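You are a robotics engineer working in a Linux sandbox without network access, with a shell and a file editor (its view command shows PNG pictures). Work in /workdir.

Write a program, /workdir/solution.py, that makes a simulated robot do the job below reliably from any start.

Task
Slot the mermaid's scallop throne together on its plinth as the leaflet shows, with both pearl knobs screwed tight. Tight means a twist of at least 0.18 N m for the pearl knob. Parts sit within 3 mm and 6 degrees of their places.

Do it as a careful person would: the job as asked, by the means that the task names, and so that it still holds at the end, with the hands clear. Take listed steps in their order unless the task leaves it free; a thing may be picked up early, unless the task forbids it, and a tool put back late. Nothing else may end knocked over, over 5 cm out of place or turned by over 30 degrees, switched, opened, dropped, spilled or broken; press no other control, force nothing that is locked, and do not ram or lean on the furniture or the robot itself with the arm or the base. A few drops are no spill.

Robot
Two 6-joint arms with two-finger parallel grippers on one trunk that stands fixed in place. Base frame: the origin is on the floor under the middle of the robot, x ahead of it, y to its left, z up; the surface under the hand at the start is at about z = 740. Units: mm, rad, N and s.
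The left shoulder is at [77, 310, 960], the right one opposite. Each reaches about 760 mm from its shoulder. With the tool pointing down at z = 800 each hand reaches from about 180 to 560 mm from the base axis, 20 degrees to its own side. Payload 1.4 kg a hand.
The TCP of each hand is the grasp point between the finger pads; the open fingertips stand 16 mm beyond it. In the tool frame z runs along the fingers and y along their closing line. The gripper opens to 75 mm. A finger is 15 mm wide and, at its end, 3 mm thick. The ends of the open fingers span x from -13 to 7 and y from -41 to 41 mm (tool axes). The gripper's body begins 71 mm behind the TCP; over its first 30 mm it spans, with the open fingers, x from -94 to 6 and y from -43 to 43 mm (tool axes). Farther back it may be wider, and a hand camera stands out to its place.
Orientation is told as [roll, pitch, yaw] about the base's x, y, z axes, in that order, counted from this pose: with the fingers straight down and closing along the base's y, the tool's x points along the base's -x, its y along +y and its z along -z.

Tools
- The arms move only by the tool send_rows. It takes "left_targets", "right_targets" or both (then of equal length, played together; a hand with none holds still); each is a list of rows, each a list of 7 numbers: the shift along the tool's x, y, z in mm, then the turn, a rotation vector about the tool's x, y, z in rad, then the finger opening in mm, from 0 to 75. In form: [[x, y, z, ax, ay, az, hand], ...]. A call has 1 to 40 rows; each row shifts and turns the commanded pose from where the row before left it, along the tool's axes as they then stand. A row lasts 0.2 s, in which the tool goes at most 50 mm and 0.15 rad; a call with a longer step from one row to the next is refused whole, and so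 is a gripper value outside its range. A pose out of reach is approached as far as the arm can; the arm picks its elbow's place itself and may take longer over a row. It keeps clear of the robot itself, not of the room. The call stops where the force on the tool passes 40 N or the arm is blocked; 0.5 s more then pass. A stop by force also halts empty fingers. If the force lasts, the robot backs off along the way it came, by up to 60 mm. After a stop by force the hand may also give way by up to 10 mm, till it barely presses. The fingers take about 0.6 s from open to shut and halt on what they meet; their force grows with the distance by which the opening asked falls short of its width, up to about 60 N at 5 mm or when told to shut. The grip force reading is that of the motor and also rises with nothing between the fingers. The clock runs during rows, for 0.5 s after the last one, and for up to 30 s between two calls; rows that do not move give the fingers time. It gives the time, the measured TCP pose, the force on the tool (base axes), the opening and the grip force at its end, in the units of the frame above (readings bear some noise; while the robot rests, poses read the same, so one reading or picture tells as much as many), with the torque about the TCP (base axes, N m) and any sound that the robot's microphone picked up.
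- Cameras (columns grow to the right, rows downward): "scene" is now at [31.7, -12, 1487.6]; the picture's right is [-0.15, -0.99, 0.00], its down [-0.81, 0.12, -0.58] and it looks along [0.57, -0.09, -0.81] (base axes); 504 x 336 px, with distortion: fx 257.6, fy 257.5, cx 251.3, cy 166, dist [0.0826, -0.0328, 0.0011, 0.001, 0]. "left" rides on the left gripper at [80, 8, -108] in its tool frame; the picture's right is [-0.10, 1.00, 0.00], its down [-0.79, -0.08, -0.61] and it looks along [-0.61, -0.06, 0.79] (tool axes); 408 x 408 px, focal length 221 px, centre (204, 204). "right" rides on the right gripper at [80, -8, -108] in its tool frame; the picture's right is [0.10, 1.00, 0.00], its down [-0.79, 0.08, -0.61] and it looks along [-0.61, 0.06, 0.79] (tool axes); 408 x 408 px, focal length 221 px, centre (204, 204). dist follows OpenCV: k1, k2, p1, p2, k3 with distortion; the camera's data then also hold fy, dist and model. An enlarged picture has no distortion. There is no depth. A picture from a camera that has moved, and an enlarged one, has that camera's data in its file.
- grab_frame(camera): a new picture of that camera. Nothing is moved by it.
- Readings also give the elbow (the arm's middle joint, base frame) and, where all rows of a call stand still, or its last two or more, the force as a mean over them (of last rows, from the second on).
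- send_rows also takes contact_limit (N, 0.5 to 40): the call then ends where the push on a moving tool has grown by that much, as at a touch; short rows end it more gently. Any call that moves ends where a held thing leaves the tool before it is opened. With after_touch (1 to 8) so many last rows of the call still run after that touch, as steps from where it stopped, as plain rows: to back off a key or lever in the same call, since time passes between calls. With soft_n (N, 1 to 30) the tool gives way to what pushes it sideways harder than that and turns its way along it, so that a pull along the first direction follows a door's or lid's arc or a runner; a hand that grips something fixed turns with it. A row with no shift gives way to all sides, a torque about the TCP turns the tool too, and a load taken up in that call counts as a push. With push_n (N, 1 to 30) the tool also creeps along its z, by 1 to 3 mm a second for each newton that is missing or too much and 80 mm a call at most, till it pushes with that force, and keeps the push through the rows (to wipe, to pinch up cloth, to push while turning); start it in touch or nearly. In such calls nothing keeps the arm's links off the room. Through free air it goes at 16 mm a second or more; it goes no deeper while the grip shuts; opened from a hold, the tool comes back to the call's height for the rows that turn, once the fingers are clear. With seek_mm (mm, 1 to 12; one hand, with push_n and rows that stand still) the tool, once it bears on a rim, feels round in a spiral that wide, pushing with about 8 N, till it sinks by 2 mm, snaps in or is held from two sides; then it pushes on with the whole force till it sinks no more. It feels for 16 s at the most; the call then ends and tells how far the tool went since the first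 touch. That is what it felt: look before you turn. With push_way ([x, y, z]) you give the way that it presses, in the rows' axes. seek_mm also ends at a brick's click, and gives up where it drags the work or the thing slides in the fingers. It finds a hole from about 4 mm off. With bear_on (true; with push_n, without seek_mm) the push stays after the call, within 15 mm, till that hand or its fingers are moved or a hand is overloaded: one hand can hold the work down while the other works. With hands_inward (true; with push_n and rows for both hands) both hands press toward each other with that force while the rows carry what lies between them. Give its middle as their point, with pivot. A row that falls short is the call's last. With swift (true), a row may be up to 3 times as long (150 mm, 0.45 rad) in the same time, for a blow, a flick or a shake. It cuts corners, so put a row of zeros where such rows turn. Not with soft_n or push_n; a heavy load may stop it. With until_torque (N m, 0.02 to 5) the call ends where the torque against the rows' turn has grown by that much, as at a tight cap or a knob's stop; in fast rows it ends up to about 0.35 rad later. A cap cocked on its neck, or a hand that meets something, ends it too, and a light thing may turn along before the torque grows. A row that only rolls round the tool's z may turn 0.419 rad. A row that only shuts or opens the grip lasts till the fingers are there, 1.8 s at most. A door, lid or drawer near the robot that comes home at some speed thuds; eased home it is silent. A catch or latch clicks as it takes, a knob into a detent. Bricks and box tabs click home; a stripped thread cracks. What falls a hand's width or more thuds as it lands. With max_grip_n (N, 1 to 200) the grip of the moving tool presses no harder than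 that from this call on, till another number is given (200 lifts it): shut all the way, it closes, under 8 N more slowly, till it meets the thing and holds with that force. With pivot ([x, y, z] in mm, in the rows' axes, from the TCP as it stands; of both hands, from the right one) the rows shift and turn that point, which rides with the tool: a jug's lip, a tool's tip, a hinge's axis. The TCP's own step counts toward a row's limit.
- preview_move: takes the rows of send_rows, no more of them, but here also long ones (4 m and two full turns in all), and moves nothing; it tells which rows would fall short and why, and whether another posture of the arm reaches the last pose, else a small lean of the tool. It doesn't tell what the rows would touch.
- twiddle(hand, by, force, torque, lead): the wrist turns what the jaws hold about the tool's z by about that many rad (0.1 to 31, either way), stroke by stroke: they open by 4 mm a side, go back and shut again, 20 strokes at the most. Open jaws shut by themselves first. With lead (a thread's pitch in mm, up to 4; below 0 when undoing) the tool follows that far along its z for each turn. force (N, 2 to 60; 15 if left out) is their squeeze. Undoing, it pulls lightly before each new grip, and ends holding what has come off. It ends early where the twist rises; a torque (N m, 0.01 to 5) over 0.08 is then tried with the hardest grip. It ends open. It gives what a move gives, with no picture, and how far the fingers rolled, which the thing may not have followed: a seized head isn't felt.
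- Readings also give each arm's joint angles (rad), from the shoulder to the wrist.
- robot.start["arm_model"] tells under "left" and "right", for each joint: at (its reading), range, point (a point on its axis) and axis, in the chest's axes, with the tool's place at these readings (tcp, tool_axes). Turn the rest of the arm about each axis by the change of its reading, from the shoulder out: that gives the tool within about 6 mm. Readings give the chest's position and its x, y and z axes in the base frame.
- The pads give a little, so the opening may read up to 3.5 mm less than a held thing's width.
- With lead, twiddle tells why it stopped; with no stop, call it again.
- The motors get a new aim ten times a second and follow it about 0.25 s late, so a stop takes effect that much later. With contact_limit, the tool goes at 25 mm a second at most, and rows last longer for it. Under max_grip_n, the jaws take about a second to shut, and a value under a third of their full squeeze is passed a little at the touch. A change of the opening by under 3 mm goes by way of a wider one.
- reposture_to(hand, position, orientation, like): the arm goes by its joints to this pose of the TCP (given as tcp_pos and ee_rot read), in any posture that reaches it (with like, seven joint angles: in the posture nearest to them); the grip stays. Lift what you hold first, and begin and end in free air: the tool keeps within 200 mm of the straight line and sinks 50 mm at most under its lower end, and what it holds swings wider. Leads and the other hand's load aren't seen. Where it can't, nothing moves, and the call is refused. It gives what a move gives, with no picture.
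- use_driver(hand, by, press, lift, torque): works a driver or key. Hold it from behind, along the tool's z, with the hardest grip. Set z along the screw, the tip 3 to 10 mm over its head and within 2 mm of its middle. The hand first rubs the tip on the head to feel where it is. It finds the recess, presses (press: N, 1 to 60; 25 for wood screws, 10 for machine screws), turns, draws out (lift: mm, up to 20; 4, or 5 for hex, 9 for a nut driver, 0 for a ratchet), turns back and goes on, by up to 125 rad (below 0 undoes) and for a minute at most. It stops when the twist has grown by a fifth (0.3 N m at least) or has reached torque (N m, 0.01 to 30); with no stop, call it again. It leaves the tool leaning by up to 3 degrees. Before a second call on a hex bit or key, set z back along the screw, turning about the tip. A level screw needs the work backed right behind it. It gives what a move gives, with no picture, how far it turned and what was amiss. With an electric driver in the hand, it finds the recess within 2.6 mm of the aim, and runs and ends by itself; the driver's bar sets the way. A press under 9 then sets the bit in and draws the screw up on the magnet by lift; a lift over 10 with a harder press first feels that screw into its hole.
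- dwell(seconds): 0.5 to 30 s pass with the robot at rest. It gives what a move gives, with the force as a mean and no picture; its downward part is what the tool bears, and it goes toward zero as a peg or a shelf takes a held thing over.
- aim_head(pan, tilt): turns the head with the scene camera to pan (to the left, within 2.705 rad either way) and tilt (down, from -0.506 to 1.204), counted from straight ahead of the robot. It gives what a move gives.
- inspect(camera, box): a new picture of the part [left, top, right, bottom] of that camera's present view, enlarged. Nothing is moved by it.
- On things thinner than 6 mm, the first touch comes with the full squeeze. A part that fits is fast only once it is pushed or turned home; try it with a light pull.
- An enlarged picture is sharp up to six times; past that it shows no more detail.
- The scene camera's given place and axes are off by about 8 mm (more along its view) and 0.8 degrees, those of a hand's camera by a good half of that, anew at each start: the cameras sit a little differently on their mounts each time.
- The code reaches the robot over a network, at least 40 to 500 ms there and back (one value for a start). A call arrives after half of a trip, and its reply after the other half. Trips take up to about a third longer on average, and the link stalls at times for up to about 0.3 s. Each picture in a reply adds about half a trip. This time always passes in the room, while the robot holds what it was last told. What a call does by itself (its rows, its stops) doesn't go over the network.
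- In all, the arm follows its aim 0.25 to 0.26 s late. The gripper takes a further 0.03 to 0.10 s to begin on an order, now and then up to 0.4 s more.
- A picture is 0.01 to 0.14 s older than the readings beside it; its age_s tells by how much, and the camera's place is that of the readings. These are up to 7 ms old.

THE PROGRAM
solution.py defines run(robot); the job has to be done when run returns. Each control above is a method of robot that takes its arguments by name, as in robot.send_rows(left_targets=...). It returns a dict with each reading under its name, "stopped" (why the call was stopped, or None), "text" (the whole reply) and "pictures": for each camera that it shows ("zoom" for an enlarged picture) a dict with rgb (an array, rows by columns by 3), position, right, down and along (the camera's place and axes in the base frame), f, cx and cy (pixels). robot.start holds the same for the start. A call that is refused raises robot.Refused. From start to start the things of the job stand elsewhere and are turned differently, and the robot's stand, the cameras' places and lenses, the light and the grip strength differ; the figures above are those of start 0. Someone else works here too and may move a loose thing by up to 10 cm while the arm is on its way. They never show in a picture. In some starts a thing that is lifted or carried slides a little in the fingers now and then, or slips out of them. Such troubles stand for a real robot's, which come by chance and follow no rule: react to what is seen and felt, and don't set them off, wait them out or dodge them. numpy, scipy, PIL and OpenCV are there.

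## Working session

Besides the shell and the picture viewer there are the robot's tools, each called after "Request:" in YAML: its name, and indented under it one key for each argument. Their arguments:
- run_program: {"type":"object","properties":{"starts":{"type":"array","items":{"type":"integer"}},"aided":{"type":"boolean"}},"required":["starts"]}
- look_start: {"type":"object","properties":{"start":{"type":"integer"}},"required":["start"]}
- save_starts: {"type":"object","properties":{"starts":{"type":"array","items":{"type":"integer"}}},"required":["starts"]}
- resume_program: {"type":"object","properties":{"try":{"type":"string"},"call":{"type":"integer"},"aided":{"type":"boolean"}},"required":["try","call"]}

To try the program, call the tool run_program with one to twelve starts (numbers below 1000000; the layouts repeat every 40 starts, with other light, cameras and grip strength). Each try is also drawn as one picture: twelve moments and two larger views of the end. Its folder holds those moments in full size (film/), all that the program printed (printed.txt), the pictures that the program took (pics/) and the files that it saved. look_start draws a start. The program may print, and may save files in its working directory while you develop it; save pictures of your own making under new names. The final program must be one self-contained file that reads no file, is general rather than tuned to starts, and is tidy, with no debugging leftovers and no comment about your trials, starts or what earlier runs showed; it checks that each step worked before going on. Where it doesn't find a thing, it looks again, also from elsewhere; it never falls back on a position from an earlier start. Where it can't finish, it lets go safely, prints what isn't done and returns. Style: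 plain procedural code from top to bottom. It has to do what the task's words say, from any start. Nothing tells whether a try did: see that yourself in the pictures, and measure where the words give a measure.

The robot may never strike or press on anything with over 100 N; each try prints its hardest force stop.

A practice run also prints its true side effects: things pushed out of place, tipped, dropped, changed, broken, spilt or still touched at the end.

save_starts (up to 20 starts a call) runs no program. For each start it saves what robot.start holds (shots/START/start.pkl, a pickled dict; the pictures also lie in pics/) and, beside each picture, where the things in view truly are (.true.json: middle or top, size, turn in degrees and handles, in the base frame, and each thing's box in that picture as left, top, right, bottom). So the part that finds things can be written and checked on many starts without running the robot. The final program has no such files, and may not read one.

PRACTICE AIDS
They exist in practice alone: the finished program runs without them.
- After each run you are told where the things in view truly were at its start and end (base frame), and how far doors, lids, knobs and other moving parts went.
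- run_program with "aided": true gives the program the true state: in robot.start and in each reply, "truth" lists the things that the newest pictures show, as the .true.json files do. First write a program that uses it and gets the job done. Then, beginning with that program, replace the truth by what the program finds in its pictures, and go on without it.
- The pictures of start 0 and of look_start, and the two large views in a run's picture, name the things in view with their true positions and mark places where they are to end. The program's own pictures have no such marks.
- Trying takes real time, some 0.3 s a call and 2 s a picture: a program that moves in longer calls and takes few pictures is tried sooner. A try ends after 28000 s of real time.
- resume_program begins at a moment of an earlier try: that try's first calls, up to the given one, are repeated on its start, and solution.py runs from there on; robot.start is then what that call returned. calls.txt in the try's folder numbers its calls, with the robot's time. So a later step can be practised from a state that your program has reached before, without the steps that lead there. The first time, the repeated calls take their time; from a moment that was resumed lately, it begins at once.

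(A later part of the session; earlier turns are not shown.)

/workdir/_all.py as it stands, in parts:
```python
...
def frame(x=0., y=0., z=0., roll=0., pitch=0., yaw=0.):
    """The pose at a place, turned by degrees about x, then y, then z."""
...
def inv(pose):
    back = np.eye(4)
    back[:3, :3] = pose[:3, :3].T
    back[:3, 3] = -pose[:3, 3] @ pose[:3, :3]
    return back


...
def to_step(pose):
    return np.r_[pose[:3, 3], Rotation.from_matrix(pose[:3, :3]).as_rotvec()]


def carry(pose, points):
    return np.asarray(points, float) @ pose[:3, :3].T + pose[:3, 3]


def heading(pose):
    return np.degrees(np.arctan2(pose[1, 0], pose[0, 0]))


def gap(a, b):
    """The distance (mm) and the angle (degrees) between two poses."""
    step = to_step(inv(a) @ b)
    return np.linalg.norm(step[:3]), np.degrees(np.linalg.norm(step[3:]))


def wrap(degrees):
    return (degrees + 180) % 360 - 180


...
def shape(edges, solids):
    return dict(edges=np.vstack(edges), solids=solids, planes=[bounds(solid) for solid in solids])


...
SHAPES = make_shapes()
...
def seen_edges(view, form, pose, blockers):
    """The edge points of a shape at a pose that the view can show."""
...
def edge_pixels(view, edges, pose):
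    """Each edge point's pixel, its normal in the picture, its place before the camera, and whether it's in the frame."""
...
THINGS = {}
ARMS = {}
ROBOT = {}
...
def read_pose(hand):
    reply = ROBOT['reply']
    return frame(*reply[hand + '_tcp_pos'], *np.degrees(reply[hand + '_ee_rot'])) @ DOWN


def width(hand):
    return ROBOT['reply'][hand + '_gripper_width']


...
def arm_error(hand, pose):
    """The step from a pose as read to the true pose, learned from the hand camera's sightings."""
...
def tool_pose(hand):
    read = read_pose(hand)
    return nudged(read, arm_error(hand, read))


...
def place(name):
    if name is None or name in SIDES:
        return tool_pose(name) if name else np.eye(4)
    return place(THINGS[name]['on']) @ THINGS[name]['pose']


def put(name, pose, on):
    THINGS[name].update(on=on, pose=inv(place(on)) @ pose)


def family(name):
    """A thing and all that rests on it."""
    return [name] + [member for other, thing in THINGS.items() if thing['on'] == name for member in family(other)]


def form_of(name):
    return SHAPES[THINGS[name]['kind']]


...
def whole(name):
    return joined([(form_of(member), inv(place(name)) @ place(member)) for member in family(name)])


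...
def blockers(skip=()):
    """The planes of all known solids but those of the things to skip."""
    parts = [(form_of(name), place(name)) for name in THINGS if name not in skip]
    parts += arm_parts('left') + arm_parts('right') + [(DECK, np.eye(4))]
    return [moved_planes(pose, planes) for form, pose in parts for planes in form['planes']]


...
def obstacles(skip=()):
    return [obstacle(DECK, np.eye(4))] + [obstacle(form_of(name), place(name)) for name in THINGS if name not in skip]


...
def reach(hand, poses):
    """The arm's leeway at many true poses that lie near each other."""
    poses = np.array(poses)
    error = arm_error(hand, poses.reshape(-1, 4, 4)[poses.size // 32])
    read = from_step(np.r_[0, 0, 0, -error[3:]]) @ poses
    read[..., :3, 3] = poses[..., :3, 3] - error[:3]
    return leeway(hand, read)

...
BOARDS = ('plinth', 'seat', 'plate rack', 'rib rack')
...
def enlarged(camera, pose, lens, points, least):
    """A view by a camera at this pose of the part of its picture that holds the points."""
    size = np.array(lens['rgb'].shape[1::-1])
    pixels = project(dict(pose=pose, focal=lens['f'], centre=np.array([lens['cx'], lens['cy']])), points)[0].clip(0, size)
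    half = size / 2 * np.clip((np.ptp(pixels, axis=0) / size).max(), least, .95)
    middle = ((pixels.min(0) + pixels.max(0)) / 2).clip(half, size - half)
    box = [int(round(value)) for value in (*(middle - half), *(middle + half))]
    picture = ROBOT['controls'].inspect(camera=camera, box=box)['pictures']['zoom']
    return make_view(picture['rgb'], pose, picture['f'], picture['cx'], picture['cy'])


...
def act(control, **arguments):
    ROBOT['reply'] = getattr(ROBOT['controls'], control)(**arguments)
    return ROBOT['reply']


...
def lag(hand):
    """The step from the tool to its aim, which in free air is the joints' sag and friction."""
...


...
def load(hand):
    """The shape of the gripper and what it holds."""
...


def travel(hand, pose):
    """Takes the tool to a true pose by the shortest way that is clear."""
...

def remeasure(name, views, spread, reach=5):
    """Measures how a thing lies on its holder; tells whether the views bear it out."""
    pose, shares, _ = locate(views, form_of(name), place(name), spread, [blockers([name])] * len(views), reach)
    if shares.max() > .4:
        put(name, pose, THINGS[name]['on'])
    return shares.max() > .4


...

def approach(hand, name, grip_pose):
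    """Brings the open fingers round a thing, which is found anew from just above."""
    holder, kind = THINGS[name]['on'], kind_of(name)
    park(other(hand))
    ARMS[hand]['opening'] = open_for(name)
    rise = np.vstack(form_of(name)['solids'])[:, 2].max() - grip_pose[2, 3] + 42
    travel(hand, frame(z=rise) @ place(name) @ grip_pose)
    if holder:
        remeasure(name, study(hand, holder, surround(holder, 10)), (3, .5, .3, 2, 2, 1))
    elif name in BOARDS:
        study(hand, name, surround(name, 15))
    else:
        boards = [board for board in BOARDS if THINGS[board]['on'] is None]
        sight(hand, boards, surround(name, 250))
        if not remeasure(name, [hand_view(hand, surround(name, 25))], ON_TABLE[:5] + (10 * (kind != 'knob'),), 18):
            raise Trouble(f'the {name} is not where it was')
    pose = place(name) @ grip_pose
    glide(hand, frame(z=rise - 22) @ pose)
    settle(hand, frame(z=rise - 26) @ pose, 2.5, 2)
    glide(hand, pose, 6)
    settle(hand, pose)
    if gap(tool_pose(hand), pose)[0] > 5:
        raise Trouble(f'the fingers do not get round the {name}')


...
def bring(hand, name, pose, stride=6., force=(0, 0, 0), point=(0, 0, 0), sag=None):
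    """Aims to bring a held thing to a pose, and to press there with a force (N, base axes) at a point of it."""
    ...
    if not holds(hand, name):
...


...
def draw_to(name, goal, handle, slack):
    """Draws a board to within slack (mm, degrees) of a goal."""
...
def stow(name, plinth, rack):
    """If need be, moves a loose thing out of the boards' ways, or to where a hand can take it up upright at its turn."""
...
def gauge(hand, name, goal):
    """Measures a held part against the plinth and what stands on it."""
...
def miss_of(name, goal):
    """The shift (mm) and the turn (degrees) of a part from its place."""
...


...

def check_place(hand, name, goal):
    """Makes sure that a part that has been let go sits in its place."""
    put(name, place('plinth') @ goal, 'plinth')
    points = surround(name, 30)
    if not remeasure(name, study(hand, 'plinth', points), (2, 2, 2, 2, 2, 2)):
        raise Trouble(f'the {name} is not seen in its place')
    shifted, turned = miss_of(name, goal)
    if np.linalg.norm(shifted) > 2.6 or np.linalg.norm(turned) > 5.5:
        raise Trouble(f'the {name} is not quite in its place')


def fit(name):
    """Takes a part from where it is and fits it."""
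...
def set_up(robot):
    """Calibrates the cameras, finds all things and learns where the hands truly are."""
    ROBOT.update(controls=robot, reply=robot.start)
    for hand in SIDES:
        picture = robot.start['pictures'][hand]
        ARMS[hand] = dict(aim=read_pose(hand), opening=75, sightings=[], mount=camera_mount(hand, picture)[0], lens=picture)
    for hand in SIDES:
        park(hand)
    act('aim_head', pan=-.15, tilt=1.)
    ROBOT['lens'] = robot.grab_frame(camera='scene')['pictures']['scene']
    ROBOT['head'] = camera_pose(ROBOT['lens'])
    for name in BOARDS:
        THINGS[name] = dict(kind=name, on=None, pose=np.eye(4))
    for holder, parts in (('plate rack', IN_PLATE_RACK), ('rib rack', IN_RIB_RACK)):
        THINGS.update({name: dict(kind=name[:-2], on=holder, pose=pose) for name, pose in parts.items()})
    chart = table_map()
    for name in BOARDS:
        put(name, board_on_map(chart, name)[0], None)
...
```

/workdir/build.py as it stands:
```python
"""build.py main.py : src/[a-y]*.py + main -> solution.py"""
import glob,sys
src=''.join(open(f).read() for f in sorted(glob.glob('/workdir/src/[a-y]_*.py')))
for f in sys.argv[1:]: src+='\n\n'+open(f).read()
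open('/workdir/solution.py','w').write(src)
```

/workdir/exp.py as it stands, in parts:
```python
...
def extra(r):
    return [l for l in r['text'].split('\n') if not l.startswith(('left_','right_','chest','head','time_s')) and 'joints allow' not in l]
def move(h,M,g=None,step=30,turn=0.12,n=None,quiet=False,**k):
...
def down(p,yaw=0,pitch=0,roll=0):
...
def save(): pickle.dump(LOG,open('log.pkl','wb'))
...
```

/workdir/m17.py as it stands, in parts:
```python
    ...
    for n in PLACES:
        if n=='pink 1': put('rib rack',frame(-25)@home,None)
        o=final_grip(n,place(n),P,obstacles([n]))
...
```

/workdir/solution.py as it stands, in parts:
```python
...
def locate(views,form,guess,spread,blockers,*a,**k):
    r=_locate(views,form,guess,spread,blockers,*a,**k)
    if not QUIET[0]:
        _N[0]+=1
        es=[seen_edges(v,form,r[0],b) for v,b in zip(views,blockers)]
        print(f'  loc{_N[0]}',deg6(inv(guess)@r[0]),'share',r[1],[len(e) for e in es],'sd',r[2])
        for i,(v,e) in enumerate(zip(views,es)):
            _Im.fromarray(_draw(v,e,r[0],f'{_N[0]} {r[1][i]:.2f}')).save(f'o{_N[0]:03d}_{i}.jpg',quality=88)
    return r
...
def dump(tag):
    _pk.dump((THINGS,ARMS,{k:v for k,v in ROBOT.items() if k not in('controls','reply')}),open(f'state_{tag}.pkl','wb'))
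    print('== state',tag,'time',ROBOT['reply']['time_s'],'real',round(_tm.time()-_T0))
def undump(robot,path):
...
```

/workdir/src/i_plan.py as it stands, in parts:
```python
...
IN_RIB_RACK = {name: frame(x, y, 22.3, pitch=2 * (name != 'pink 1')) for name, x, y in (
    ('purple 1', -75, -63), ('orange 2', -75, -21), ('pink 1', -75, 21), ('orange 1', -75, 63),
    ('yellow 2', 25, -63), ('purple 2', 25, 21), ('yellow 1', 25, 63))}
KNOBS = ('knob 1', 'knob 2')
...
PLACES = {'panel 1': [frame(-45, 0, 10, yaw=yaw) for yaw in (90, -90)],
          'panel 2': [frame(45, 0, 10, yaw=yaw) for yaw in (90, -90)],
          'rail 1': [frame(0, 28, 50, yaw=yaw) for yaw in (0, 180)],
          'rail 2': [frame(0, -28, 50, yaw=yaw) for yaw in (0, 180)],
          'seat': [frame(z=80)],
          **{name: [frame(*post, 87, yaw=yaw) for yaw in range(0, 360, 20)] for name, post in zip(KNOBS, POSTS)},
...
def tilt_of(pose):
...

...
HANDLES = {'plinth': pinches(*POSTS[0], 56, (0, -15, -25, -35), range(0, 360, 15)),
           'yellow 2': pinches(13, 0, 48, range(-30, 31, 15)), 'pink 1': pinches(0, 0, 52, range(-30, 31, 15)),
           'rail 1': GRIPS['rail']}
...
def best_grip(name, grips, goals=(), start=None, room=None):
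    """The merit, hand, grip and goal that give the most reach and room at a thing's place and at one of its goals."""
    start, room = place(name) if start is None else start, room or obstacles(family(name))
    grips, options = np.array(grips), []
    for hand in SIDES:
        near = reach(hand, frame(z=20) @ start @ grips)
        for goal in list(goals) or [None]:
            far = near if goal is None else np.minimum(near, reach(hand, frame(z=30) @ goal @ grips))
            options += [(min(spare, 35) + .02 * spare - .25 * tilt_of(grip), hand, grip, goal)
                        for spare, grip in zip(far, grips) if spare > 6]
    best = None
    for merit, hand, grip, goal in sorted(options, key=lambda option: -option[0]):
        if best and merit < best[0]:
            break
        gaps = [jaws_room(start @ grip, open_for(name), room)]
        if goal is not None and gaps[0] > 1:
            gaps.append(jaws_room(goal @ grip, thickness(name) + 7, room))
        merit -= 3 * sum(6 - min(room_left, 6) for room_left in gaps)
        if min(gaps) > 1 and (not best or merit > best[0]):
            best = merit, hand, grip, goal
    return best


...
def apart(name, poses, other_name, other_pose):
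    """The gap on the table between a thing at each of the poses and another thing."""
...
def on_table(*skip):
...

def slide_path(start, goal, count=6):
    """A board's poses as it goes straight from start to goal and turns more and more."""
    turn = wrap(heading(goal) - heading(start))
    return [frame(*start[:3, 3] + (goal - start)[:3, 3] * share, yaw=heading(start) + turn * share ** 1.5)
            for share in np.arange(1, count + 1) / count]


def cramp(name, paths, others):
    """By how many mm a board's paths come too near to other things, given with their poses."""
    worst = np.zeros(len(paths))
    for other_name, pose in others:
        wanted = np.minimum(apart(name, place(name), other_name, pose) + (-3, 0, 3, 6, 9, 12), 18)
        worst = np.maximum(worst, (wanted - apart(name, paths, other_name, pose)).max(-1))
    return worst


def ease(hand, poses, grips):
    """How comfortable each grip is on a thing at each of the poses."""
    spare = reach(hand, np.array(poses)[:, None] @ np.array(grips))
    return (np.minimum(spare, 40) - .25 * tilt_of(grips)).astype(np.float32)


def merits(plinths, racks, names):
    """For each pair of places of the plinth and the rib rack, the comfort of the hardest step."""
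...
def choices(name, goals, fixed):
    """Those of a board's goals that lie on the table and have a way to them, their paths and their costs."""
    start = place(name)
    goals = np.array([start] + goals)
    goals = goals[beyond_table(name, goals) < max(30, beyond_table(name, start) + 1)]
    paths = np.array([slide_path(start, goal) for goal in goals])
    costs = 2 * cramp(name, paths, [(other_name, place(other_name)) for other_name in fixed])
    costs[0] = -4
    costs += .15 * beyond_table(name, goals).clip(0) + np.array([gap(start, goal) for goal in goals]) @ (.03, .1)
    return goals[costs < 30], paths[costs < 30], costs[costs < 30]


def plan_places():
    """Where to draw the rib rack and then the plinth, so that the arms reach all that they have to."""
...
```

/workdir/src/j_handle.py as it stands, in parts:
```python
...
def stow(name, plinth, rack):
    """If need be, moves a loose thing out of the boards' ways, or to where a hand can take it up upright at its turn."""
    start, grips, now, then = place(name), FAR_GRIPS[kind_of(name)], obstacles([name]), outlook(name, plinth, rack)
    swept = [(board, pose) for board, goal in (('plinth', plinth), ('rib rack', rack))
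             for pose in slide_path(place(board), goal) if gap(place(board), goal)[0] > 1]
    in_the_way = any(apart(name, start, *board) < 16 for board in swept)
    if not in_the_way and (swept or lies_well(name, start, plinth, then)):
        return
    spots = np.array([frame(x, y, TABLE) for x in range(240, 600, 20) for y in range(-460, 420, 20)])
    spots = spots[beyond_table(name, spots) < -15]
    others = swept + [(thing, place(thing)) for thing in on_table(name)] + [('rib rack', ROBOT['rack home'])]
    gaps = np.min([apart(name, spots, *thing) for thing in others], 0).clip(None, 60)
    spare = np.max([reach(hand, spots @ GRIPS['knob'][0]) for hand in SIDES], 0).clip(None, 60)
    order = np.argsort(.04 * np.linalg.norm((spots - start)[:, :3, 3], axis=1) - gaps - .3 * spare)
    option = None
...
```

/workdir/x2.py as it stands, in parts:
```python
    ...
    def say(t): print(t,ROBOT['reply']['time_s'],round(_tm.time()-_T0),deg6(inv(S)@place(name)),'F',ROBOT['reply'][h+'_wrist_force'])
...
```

```bash
cd /workdir
python3 - <<'E'
s=open('src/j_handle.py').read()
s=s.replace("""    in_the_way = any(apart(name, start, *board) < 16 for board in swept)
""","""    in_the_way = any(apart(name, start, board, pose) < min(apart(name, start, board, place(board)) - 4, 14) for board, pose in swept)
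""")
open('src/j_handle.py','w').write(s)
s=open('src/i_plan.py').read()
s=s.replace("""    costs[0] = -4
""","""    costs += np.minimum(2 * cramp(name, paths, [('cushion', place('cushion'))]), 12)
    costs[0] = -4
""")
s+='''

def way_home():
    """A place near the rib rack's first one from which the last rib can still be taken."""
    home, room = ROBOT['rack home'], obstacles(family('rib rack'))
    goals = [frame(x, y) @ home @ frame(yaw=turn) for x in range(-32, 1, 8) for y in range(-24, 25, 8)
             for turn in range(-20, 21, 5) if np.hypot(x, y) < 33]
    goals, _, costs = choices('rib rack', goals, on_table('rib rack', 'cushion'))
    away = np.array([gap(home, goal) for goal in goals])
    score = merits(place('plinth')[None], goals, ['pink 1'])[0].clip(None, 22) - costs - away @ (.2, .2) - 999 * (away[:, 0] > 33)
    return goals[score.argmax()]
'''
s=s.replace("    home, room = ROBOT['rack home'], obstacles(family('rib rack'))\n","    home = ROBOT['rack home']\n")
open('src/i_plan.py','w').write(s)
s=open('m17.py').read()
s=s.replace("put('rib rack',frame(-25)@home,None)","g=way_home();print('   home',gap(home,g),(best_grip(n,HANDLES[n],[g@IN_RIB_RACK[n]]) or [0,0])[:2]);put('rib rack',g,None)")
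open('m17.py','w').write(s)
E
timeout 500 python3 m17.py 0 1 2 4 > /tmp/a.txt 2>&1 & timeout 500 python3 m17.py 5 6 7 8 9 > /tmp/b.txt 2>&1; wait; cat /tmp/a.txt /tmp/b.txt | grep -v "drag \|knob . [0-9]" | head -70 | cut -c1-200
```

```text
0 -6.059675211448491 [398. -24.] -59.99999999999999 [-90.  15.] 0
  !! there is no place for the cushion
   dragged
   take left cushion 35 -> [ 480. -160.] -35
   home (np.float64(32.98484500494124), np.float64(4.999999999999999)) (np.float64(35.719138485660274), 'left')
   yellow 2,16,l,15 9
1 10.588571863045498 [374. -24.] -40.0 [-75.   0.] 0
   dragged
   take left cushion 35 -> [ 480. -160.] -41
   home (np.float64(16.000000000000025), np.float64(0.0)) (np.float64(35.82186173389886), 'left')
    12
2 -17.672507726612764 [410. -48.] -90.0 [-105.   45.] 0
   dragged
   take right cushion 35 -> [ 480. -220.] -9
   home (np.float64(25.298221281347043), np.float64(20.000000000000004)) (np.float64(17.752227980236135), 'left')
   seat,NONE purple 1,1,r,40 orange 1,-8,l,40 yellow 1,5,l,40 yellow 2,2,l,25 pink 1,0,l,40 10
4 7.073028571033957 [374. -60.] -80.0 [-75.   0.] 0
   dragged
   take right cushion 35 -> [ 500. -180.] 25
   home (np.float64(0.0), np.float64(14.999999999999998)) (np.float64(35.72599659940145), 'left')
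   seat,17,r,0 orange 1,12,l,40 yellow 2,7,l,15 13
5 2.745634870434854 [422. -48.] -50.0 [-90.   0.] 0
   dragged
   take right cushion 35 -> [ 540. -180.] -4
   home (np.float64(0.0), np.float64(20.000000000000004)) (np.float64(35.70437248880071), 'left')
   purple 1,16,l,40 orange 1,14,l,40 yellow 2,13,l,15 cushion,16,r,15 12
6 17.212853165455005 [338. -84.] -80.0 [-90.   0.] -24
   dragged
   take left cushion 25 -> [500. -40.] -36
   home (np.float64(0.0), np.float64(5.000000000000001)) (np.float64(35.7549222702511), 'left')
   orange 1,1,r,35 cushion,14,r,15 11
7 13.524679859239198 [362. -12.] -70.0 [-60.   0.] 0
   dragged
   take left cushion 35 -> [ 460. -140.] -6
   home (np.float64(0.0), np.float64(0.0)) (np.float64(35.770599869406134), 'left')
    11
8 20.213279263888655 [ 338. -180.] -90.0 [-60.   0.] -24
   dragged
   home (np.float64(32.984845004941334), np.float64(20.0)) (np.float64(22.023842623182603), 'left')
   pink 1,16,r,40 cushion,12,r,15 13
9 5.720907188616636 [374. -60.] -80.0 [-60.  45.] 12
   dragged
   home (np.float64(11.313708498984782), np.float64(0.0)) (np.float64(35.71145637190734), 'left')
   panel 2,NONE orange 1,16,l,40 yellow 2,16,l,15 cushion,17,l,15 7
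```

```bash
cd /workdir; python3 - <<'E'
s=open('src/i_plan.py').read()
a=s.index("def slide_path");b=s.index("def cramp")
s=s[:a]+'''def slide_path(start, goal, count=6):
    """A board's poses from start to goal; it goes sideways and turns where it is nearest to the robot."""
    (x, y), turn = (goal - start)[:2, 3], wrap(heading(goal) - heading(start))
    shares = np.arange(1, count + 1) / count
    ahead, aside = (1 - (1 - shares) ** 1.4, shares ** 1.5) if x < 0 else (shares ** 1.4, 1 - (1 - shares) ** 1.5)
    return [frame(x * a, y * b) @ start @ frame(yaw=turn * b) for a, b in zip(ahead, aside)]


'''+s[b:]
s=s.replace("- .25 * tilt_of(grip),","- tilt_of(grip) ** 2 / 110,").replace("- .25 * tilt_of(grips))","- tilt_of(grips) ** 2 / 110)")
open('src/i_plan.py','w').write(s)
E
cat > src/m_knob.py <<'E'


def screw_on(hand, name, goal):
    """Sets a held knob on its post and screws it down."""
    travel(hand, frame(z=38) @ place('plinth') @ goal @ inv(THINGS[name]['pose']))
    gauge(hand, name, goal)
    for _ in range(4):
        for rise in (26, 18):
            bring(hand, name, frame(z=rise) @ place('plinth') @ goal)
        gauge(hand, name, goal)
        home = place('plinth') @ goal
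        for rise in (14, 12.5):
            bring(hand, name, frame(z=rise) @ home)
        sag = lag(hand)
        bring(hand, name, frame(z=8) @ home, 3, (0, 0, -3), sag=sag)
        act('twiddle', hand=hand, by=20., lead=1.5, torque=.25)
        ARMS[hand]['aim'] = read_pose(hand)
        return sag
E
cat > main1.py <<'E'
def run(robot):
    try:
        set_up(robot);dump('setup')
        ROBOT['rack home']=place('rib rack')
        sc,P,R=plan_places();print('plan',sc,P[:2,3],heading(P),R[:2,3],heading(R))
        for n in (*KNOBS,'cushion'): stow(n,P,R)
        draw_to('rib rack',R,'yellow 2',(9,5))
        draw_to('plinth',P,'plinth',(9,5))
        stow('cushion',place('plinth'),place('rib rack'))
        dump('drawn')
        for n in list(PLACES)[:5]:
            fit(n);dump(n.replace(' ',''))
    except Trouble as e:
        print('TROUBLE',e);dump('trouble')
E
cat > dbg.py <<'E'
# ---- development only
import pickle as _pk, time as _tm, functools as _ft
from PIL import Image as _Im
np.set_printoptions(precision=1,suppress=True,linewidth=200)
_N=[0];_T0=_tm.time();_VIEWS=[];_CALLS=[0];_TRUTH={}
def deg6(M):
    s=to_step(M);s[3:]=np.degrees(s[3:]);return s
def _now(): return f"[{ROBOT['reply']['time_s']:.0f}s #{_CALLS[0]}]"
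def _draw(view,items,text):
    k=816/view['image'].shape[1] if view['image'].shape[1]<816 else 1
    im=cv2.resize((view['image']*1.3).clip(0,255).astype(np.uint8),None,fx=k,fy=k,interpolation=cv2.INTER_CUBIC)
    for j,name in enumerate(items):
        edges=seen_edges(view,whole(name) if j or name in BOARDS else form_of(name),place(name),blockers(family(name)))
        if len(edges):
            u,_,_,ok=edge_pixels(view,edges,place(name))
            for x,y in ((u[ok]+.5)*k).astype(int): im[y,x]=im[y,x-1]=im[y-1,x]=((255,0,0),(0,255,0))[j%2]
    cv2.putText(im,text,(3,18),0,.6,(255,255,0),2)
    return im
def _save(views,items,text):
    _N[0]+=1
    for i,v in enumerate(views): _Im.fromarray(_draw(v,items,f'{_N[0]} {text}')).save(f'o{_N[0]:03d}_{i}.jpg',quality=85)
    return f'o{_N[0]}'
_LAST=[None]
_locate=locate
def locate(*a,**k):
    _LAST[0]=r=_locate(*a,**k);return r
def _fit(): return f'share {np.round(_LAST[0][1]*100).astype(int)} sd {_LAST[0][2]}' if _LAST[0] else '-'
class _Counted:
    def __init__(s,r): s.r=r;s.start=r.start;s.Refused=r.Refused
    def __getattr__(s,n):
        def f(**k):
            r=getattr(s.r,n)(**k);_CALLS[0]+=1
            for t in r.get('truth',[]) if k.get('camera')=='scene' else []: _TRUTH.setdefault('new',[]).append(t)
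            e=[l for l in r['text'].split('\n') if not l.startswith(('left_','right_','chest','head','time_s')) and 'joints allow' not in l] if n not in('inspect','grab_frame') else []
            if e or r.get('stopped'): print('   >>',_CALLS[0],n,r.get('stopped'),str(e)[:500])
            return r
        return f
_set_up=set_up
def set_up(robot): _set_up(_Counted(robot))
def _wrap(name,after):
    f=globals()[name]
    def g(*a,**k):
        _LAST[0]=None
        try: r=f(*a,**k)
        except Trouble as e:
            print('  FAIL',name,e,_fit());raise
        after(r,*a,**k);return r
    globals()[name]=g
def _before(name,say):
    f=globals()[name]
    def g(*a,**k):
        say(*a,**k);return f(*a,**k)
    globals()[name]=g
_head_view=head_view
def head_view(p):
    _TRUTH['new']=[];_VIEWS[:]=[_head_view(p)];return _VIEWS[0]
_wrap('spot',lambda r,n,p:print('    spot',n,_fit()[:11],place(n)[:2,3],round(heading(place(n)),1)))
def _sight(r,h,names,p):
    e=arm_error(h,read_pose(h));print('    sight',h,r[1],_fit(),'err',e[:3],np.degrees(e[3:]),'' if r[1] else _save([r[0]],names[:1],'sight'))
_wrap('sight',_sight)
_rem=remeasure
def remeasure(n,views,*a,**k):
    old=place(n);r=_rem(n,views,*a,**k);print('    remeasure',n,r,_fit()[:14],deg6(inv(old)@place(n)),_save(views,[n]+[THINGS[n]['on']]*bool(THINGS[n]['on']),n));return r
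_ih=in_hand
def in_hand(h,n,views):
    old=THINGS[n]['pose'];r=_ih(h,n,views);print('    in_hand',n,np.round(r*100),deg6(THINGS[n]['pose']@inv(old)),_save(views,[n,'plinth'],n));return r
_GOAL=[None]
_before('gauge',lambda h,n,g:_GOAL.__setitem__(0,g))
_wrap('gauge',lambda r,h,n,g:print('   gauged',_now(),*miss_of(n,g)))
def _bring(r,h,n,pose,stride=6,force=(0,0,0),point=(0,0,0),sag=None):
    home=place('plinth')@_GOAL[0] if _GOAL[0] is not None else pose
    d=deg6(inv(home)@place(n));want=carry(inv(home)@pose,point);got=carry(inv(home)@place(n),point)
    print('     bring',_CALLS[0],'F',np.array(force)@home[:3,:3],'want',want,'miss',got-want,'ang',d[3:],'lag',lag(h)[:3])
_wrap('bring',_bring)
_wrap('wiggle',lambda r,h,n,*a:print('     wiggled',*miss_of(n,_GOAL[0])))
_wrap('approach',lambda r,h,n,g:print('   at grip',_now(),deg6(inv(place(n)@g)@tool_pose(h))))
def _take(h,n,g):
    _GOAL[0]=None;print('TAKE',_now(),n,h,'tilt',round(float(tilt_of(g))),'reach',reach(h,[place(n)@g]))
_before('take',_take)
_wrap('take',lambda r,h,n,g:print('   taken',_now(),'width',width(h)))
_wrap('travel',lambda r,h,p:print('    travel',_now(),h,deg6(inv(p)@tool_pose(h))))
_before('drag',lambda n,g,o,hd:print('DRAG',_now(),n,o[1],round(float(tilt_of(o[2]))),'by',deg6(inv(place(n))@g)))
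_wrap('drag',lambda r,n,g,o,hd:print('   dragged',_now(),deg6(inv(g)@place(n)),_save(_VIEWS,[n],n)))
_wrap('check_place',lambda r,h,n,g:print('PLACED',_now(),n,*miss_of(n,g),truth_of(n)))
def truth_of(n):
    T=_TRUTH.get('new',[]);P=[t for t in T if 'plinth' in t['name']];key=n.split()[0]
    if not P: return ''
    P=frame(*P[0]['centre'][:2],740,yaw=P[0]['yaw'])
    return [(carry(inv(P),t['centre']),round(wrap(t['yaw']-heading(P))),t['tilt']) for t in T if key in t['name'] and abs(carry(inv(P),t['centre'])[:2]).max()<110]
def dump(tag):
    _pk.dump((THINGS,ARMS,{k:v for k,v in ROBOT.items() if k not in('controls','reply')},{k:v for k,v in SHAPES.items() if 'clutter' in k or k=='wall'},_CALLS[0]),open(f'state_{tag}.pkl','wb'))
    print('== state',tag,_now(),'real',round(_tm.time()-_T0))
def undump(robot,path):
    a,b,c,d,_CALLS[0]=_pk.load(open(path,'rb'));THINGS.update(a);ARMS.update(b);ROBOT.update(c,controls=_Counted(robot),reply=robot.start);SHAPES.update(d)
    if 'left_tcp_pos' not in robot.start: act('dwell',seconds=.5)
E
timeout 500 python3 m17.py 0 1 2 4 > /tmp/a.txt 2>&1 & timeout 500 python3 m17.py 5 6 7 8 9 > /tmp/b.txt 2>&1; wait; cat /tmp/a.txt /tmp/b.txt | grep -v "drag \|knob . [0-9]\|home" | head -50 | cut -c1-200; python3 build.py dbg.py main1.py; python3 -c "import solution"
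```

```text
0 -9.77300492428988 [386.   0.] -80.0 [-75.  30.] 0
   dragged
   take left cushion 35 -> [ 460. -140.] -5
   seat,11,r,10 purple 1,14,l,30 orange 1,15,l,30 8
1 12.039280252327725 [374. -24.] -40.0 [-75.   0.] 0
   dragged
   take left cushion 35 -> [ 480. -160.] -41
    12
2 -17.743153455791777 [ 398. -156.] -100.0 [-165.  -45.] 0
   dragged
   take right cushion 45 -> [ 560. -200.] -69
   seat,8,r,0 purple 2,NONE orange 1,-2,r,35 orange 2,NONE yellow 1,-10,r,15 yellow 2,NONE pink 1,NONE 10
4 9.477092593550434 [398. -36.] -40.0 [-90.   0.] 0
   dragged
   take right cushion 35 -> [ 500. -180.] -5
    11
5 3.300037159750171 [410. -24.] -40.0 [-105.   15.] 0
   dragged
   take right cushion 35 -> [ 540. -160.] -4
    10
6 13.908544560700339 [ 350. -120.] -90.0 [-75. -15.] -24
   dragged
   take left cushion 25 -> [500. -40.] -36
   yellow 1,0,l,40 cushion,16,r,15 15
7 15.397721894944773 [362.   0.] -40.0 [-60.   0.] 0
   dragged
   take left cushion 35 -> [ 460. -140.] -66
    9
8 16.384786119677123 [ 350. -168.] -90.0 [-75.  15.] -24
   dragged
   pink 1,2,r,40 cushion,14,r,15 12
9 5.773550737757631 [386. -24.] -80.0 [-45.  45.] 12
   dragged
   panel 2,NONE seat,17,r,10 knob 2,15,r,0 purple 1,16,l,40 orange 1,13,l,35 8
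```

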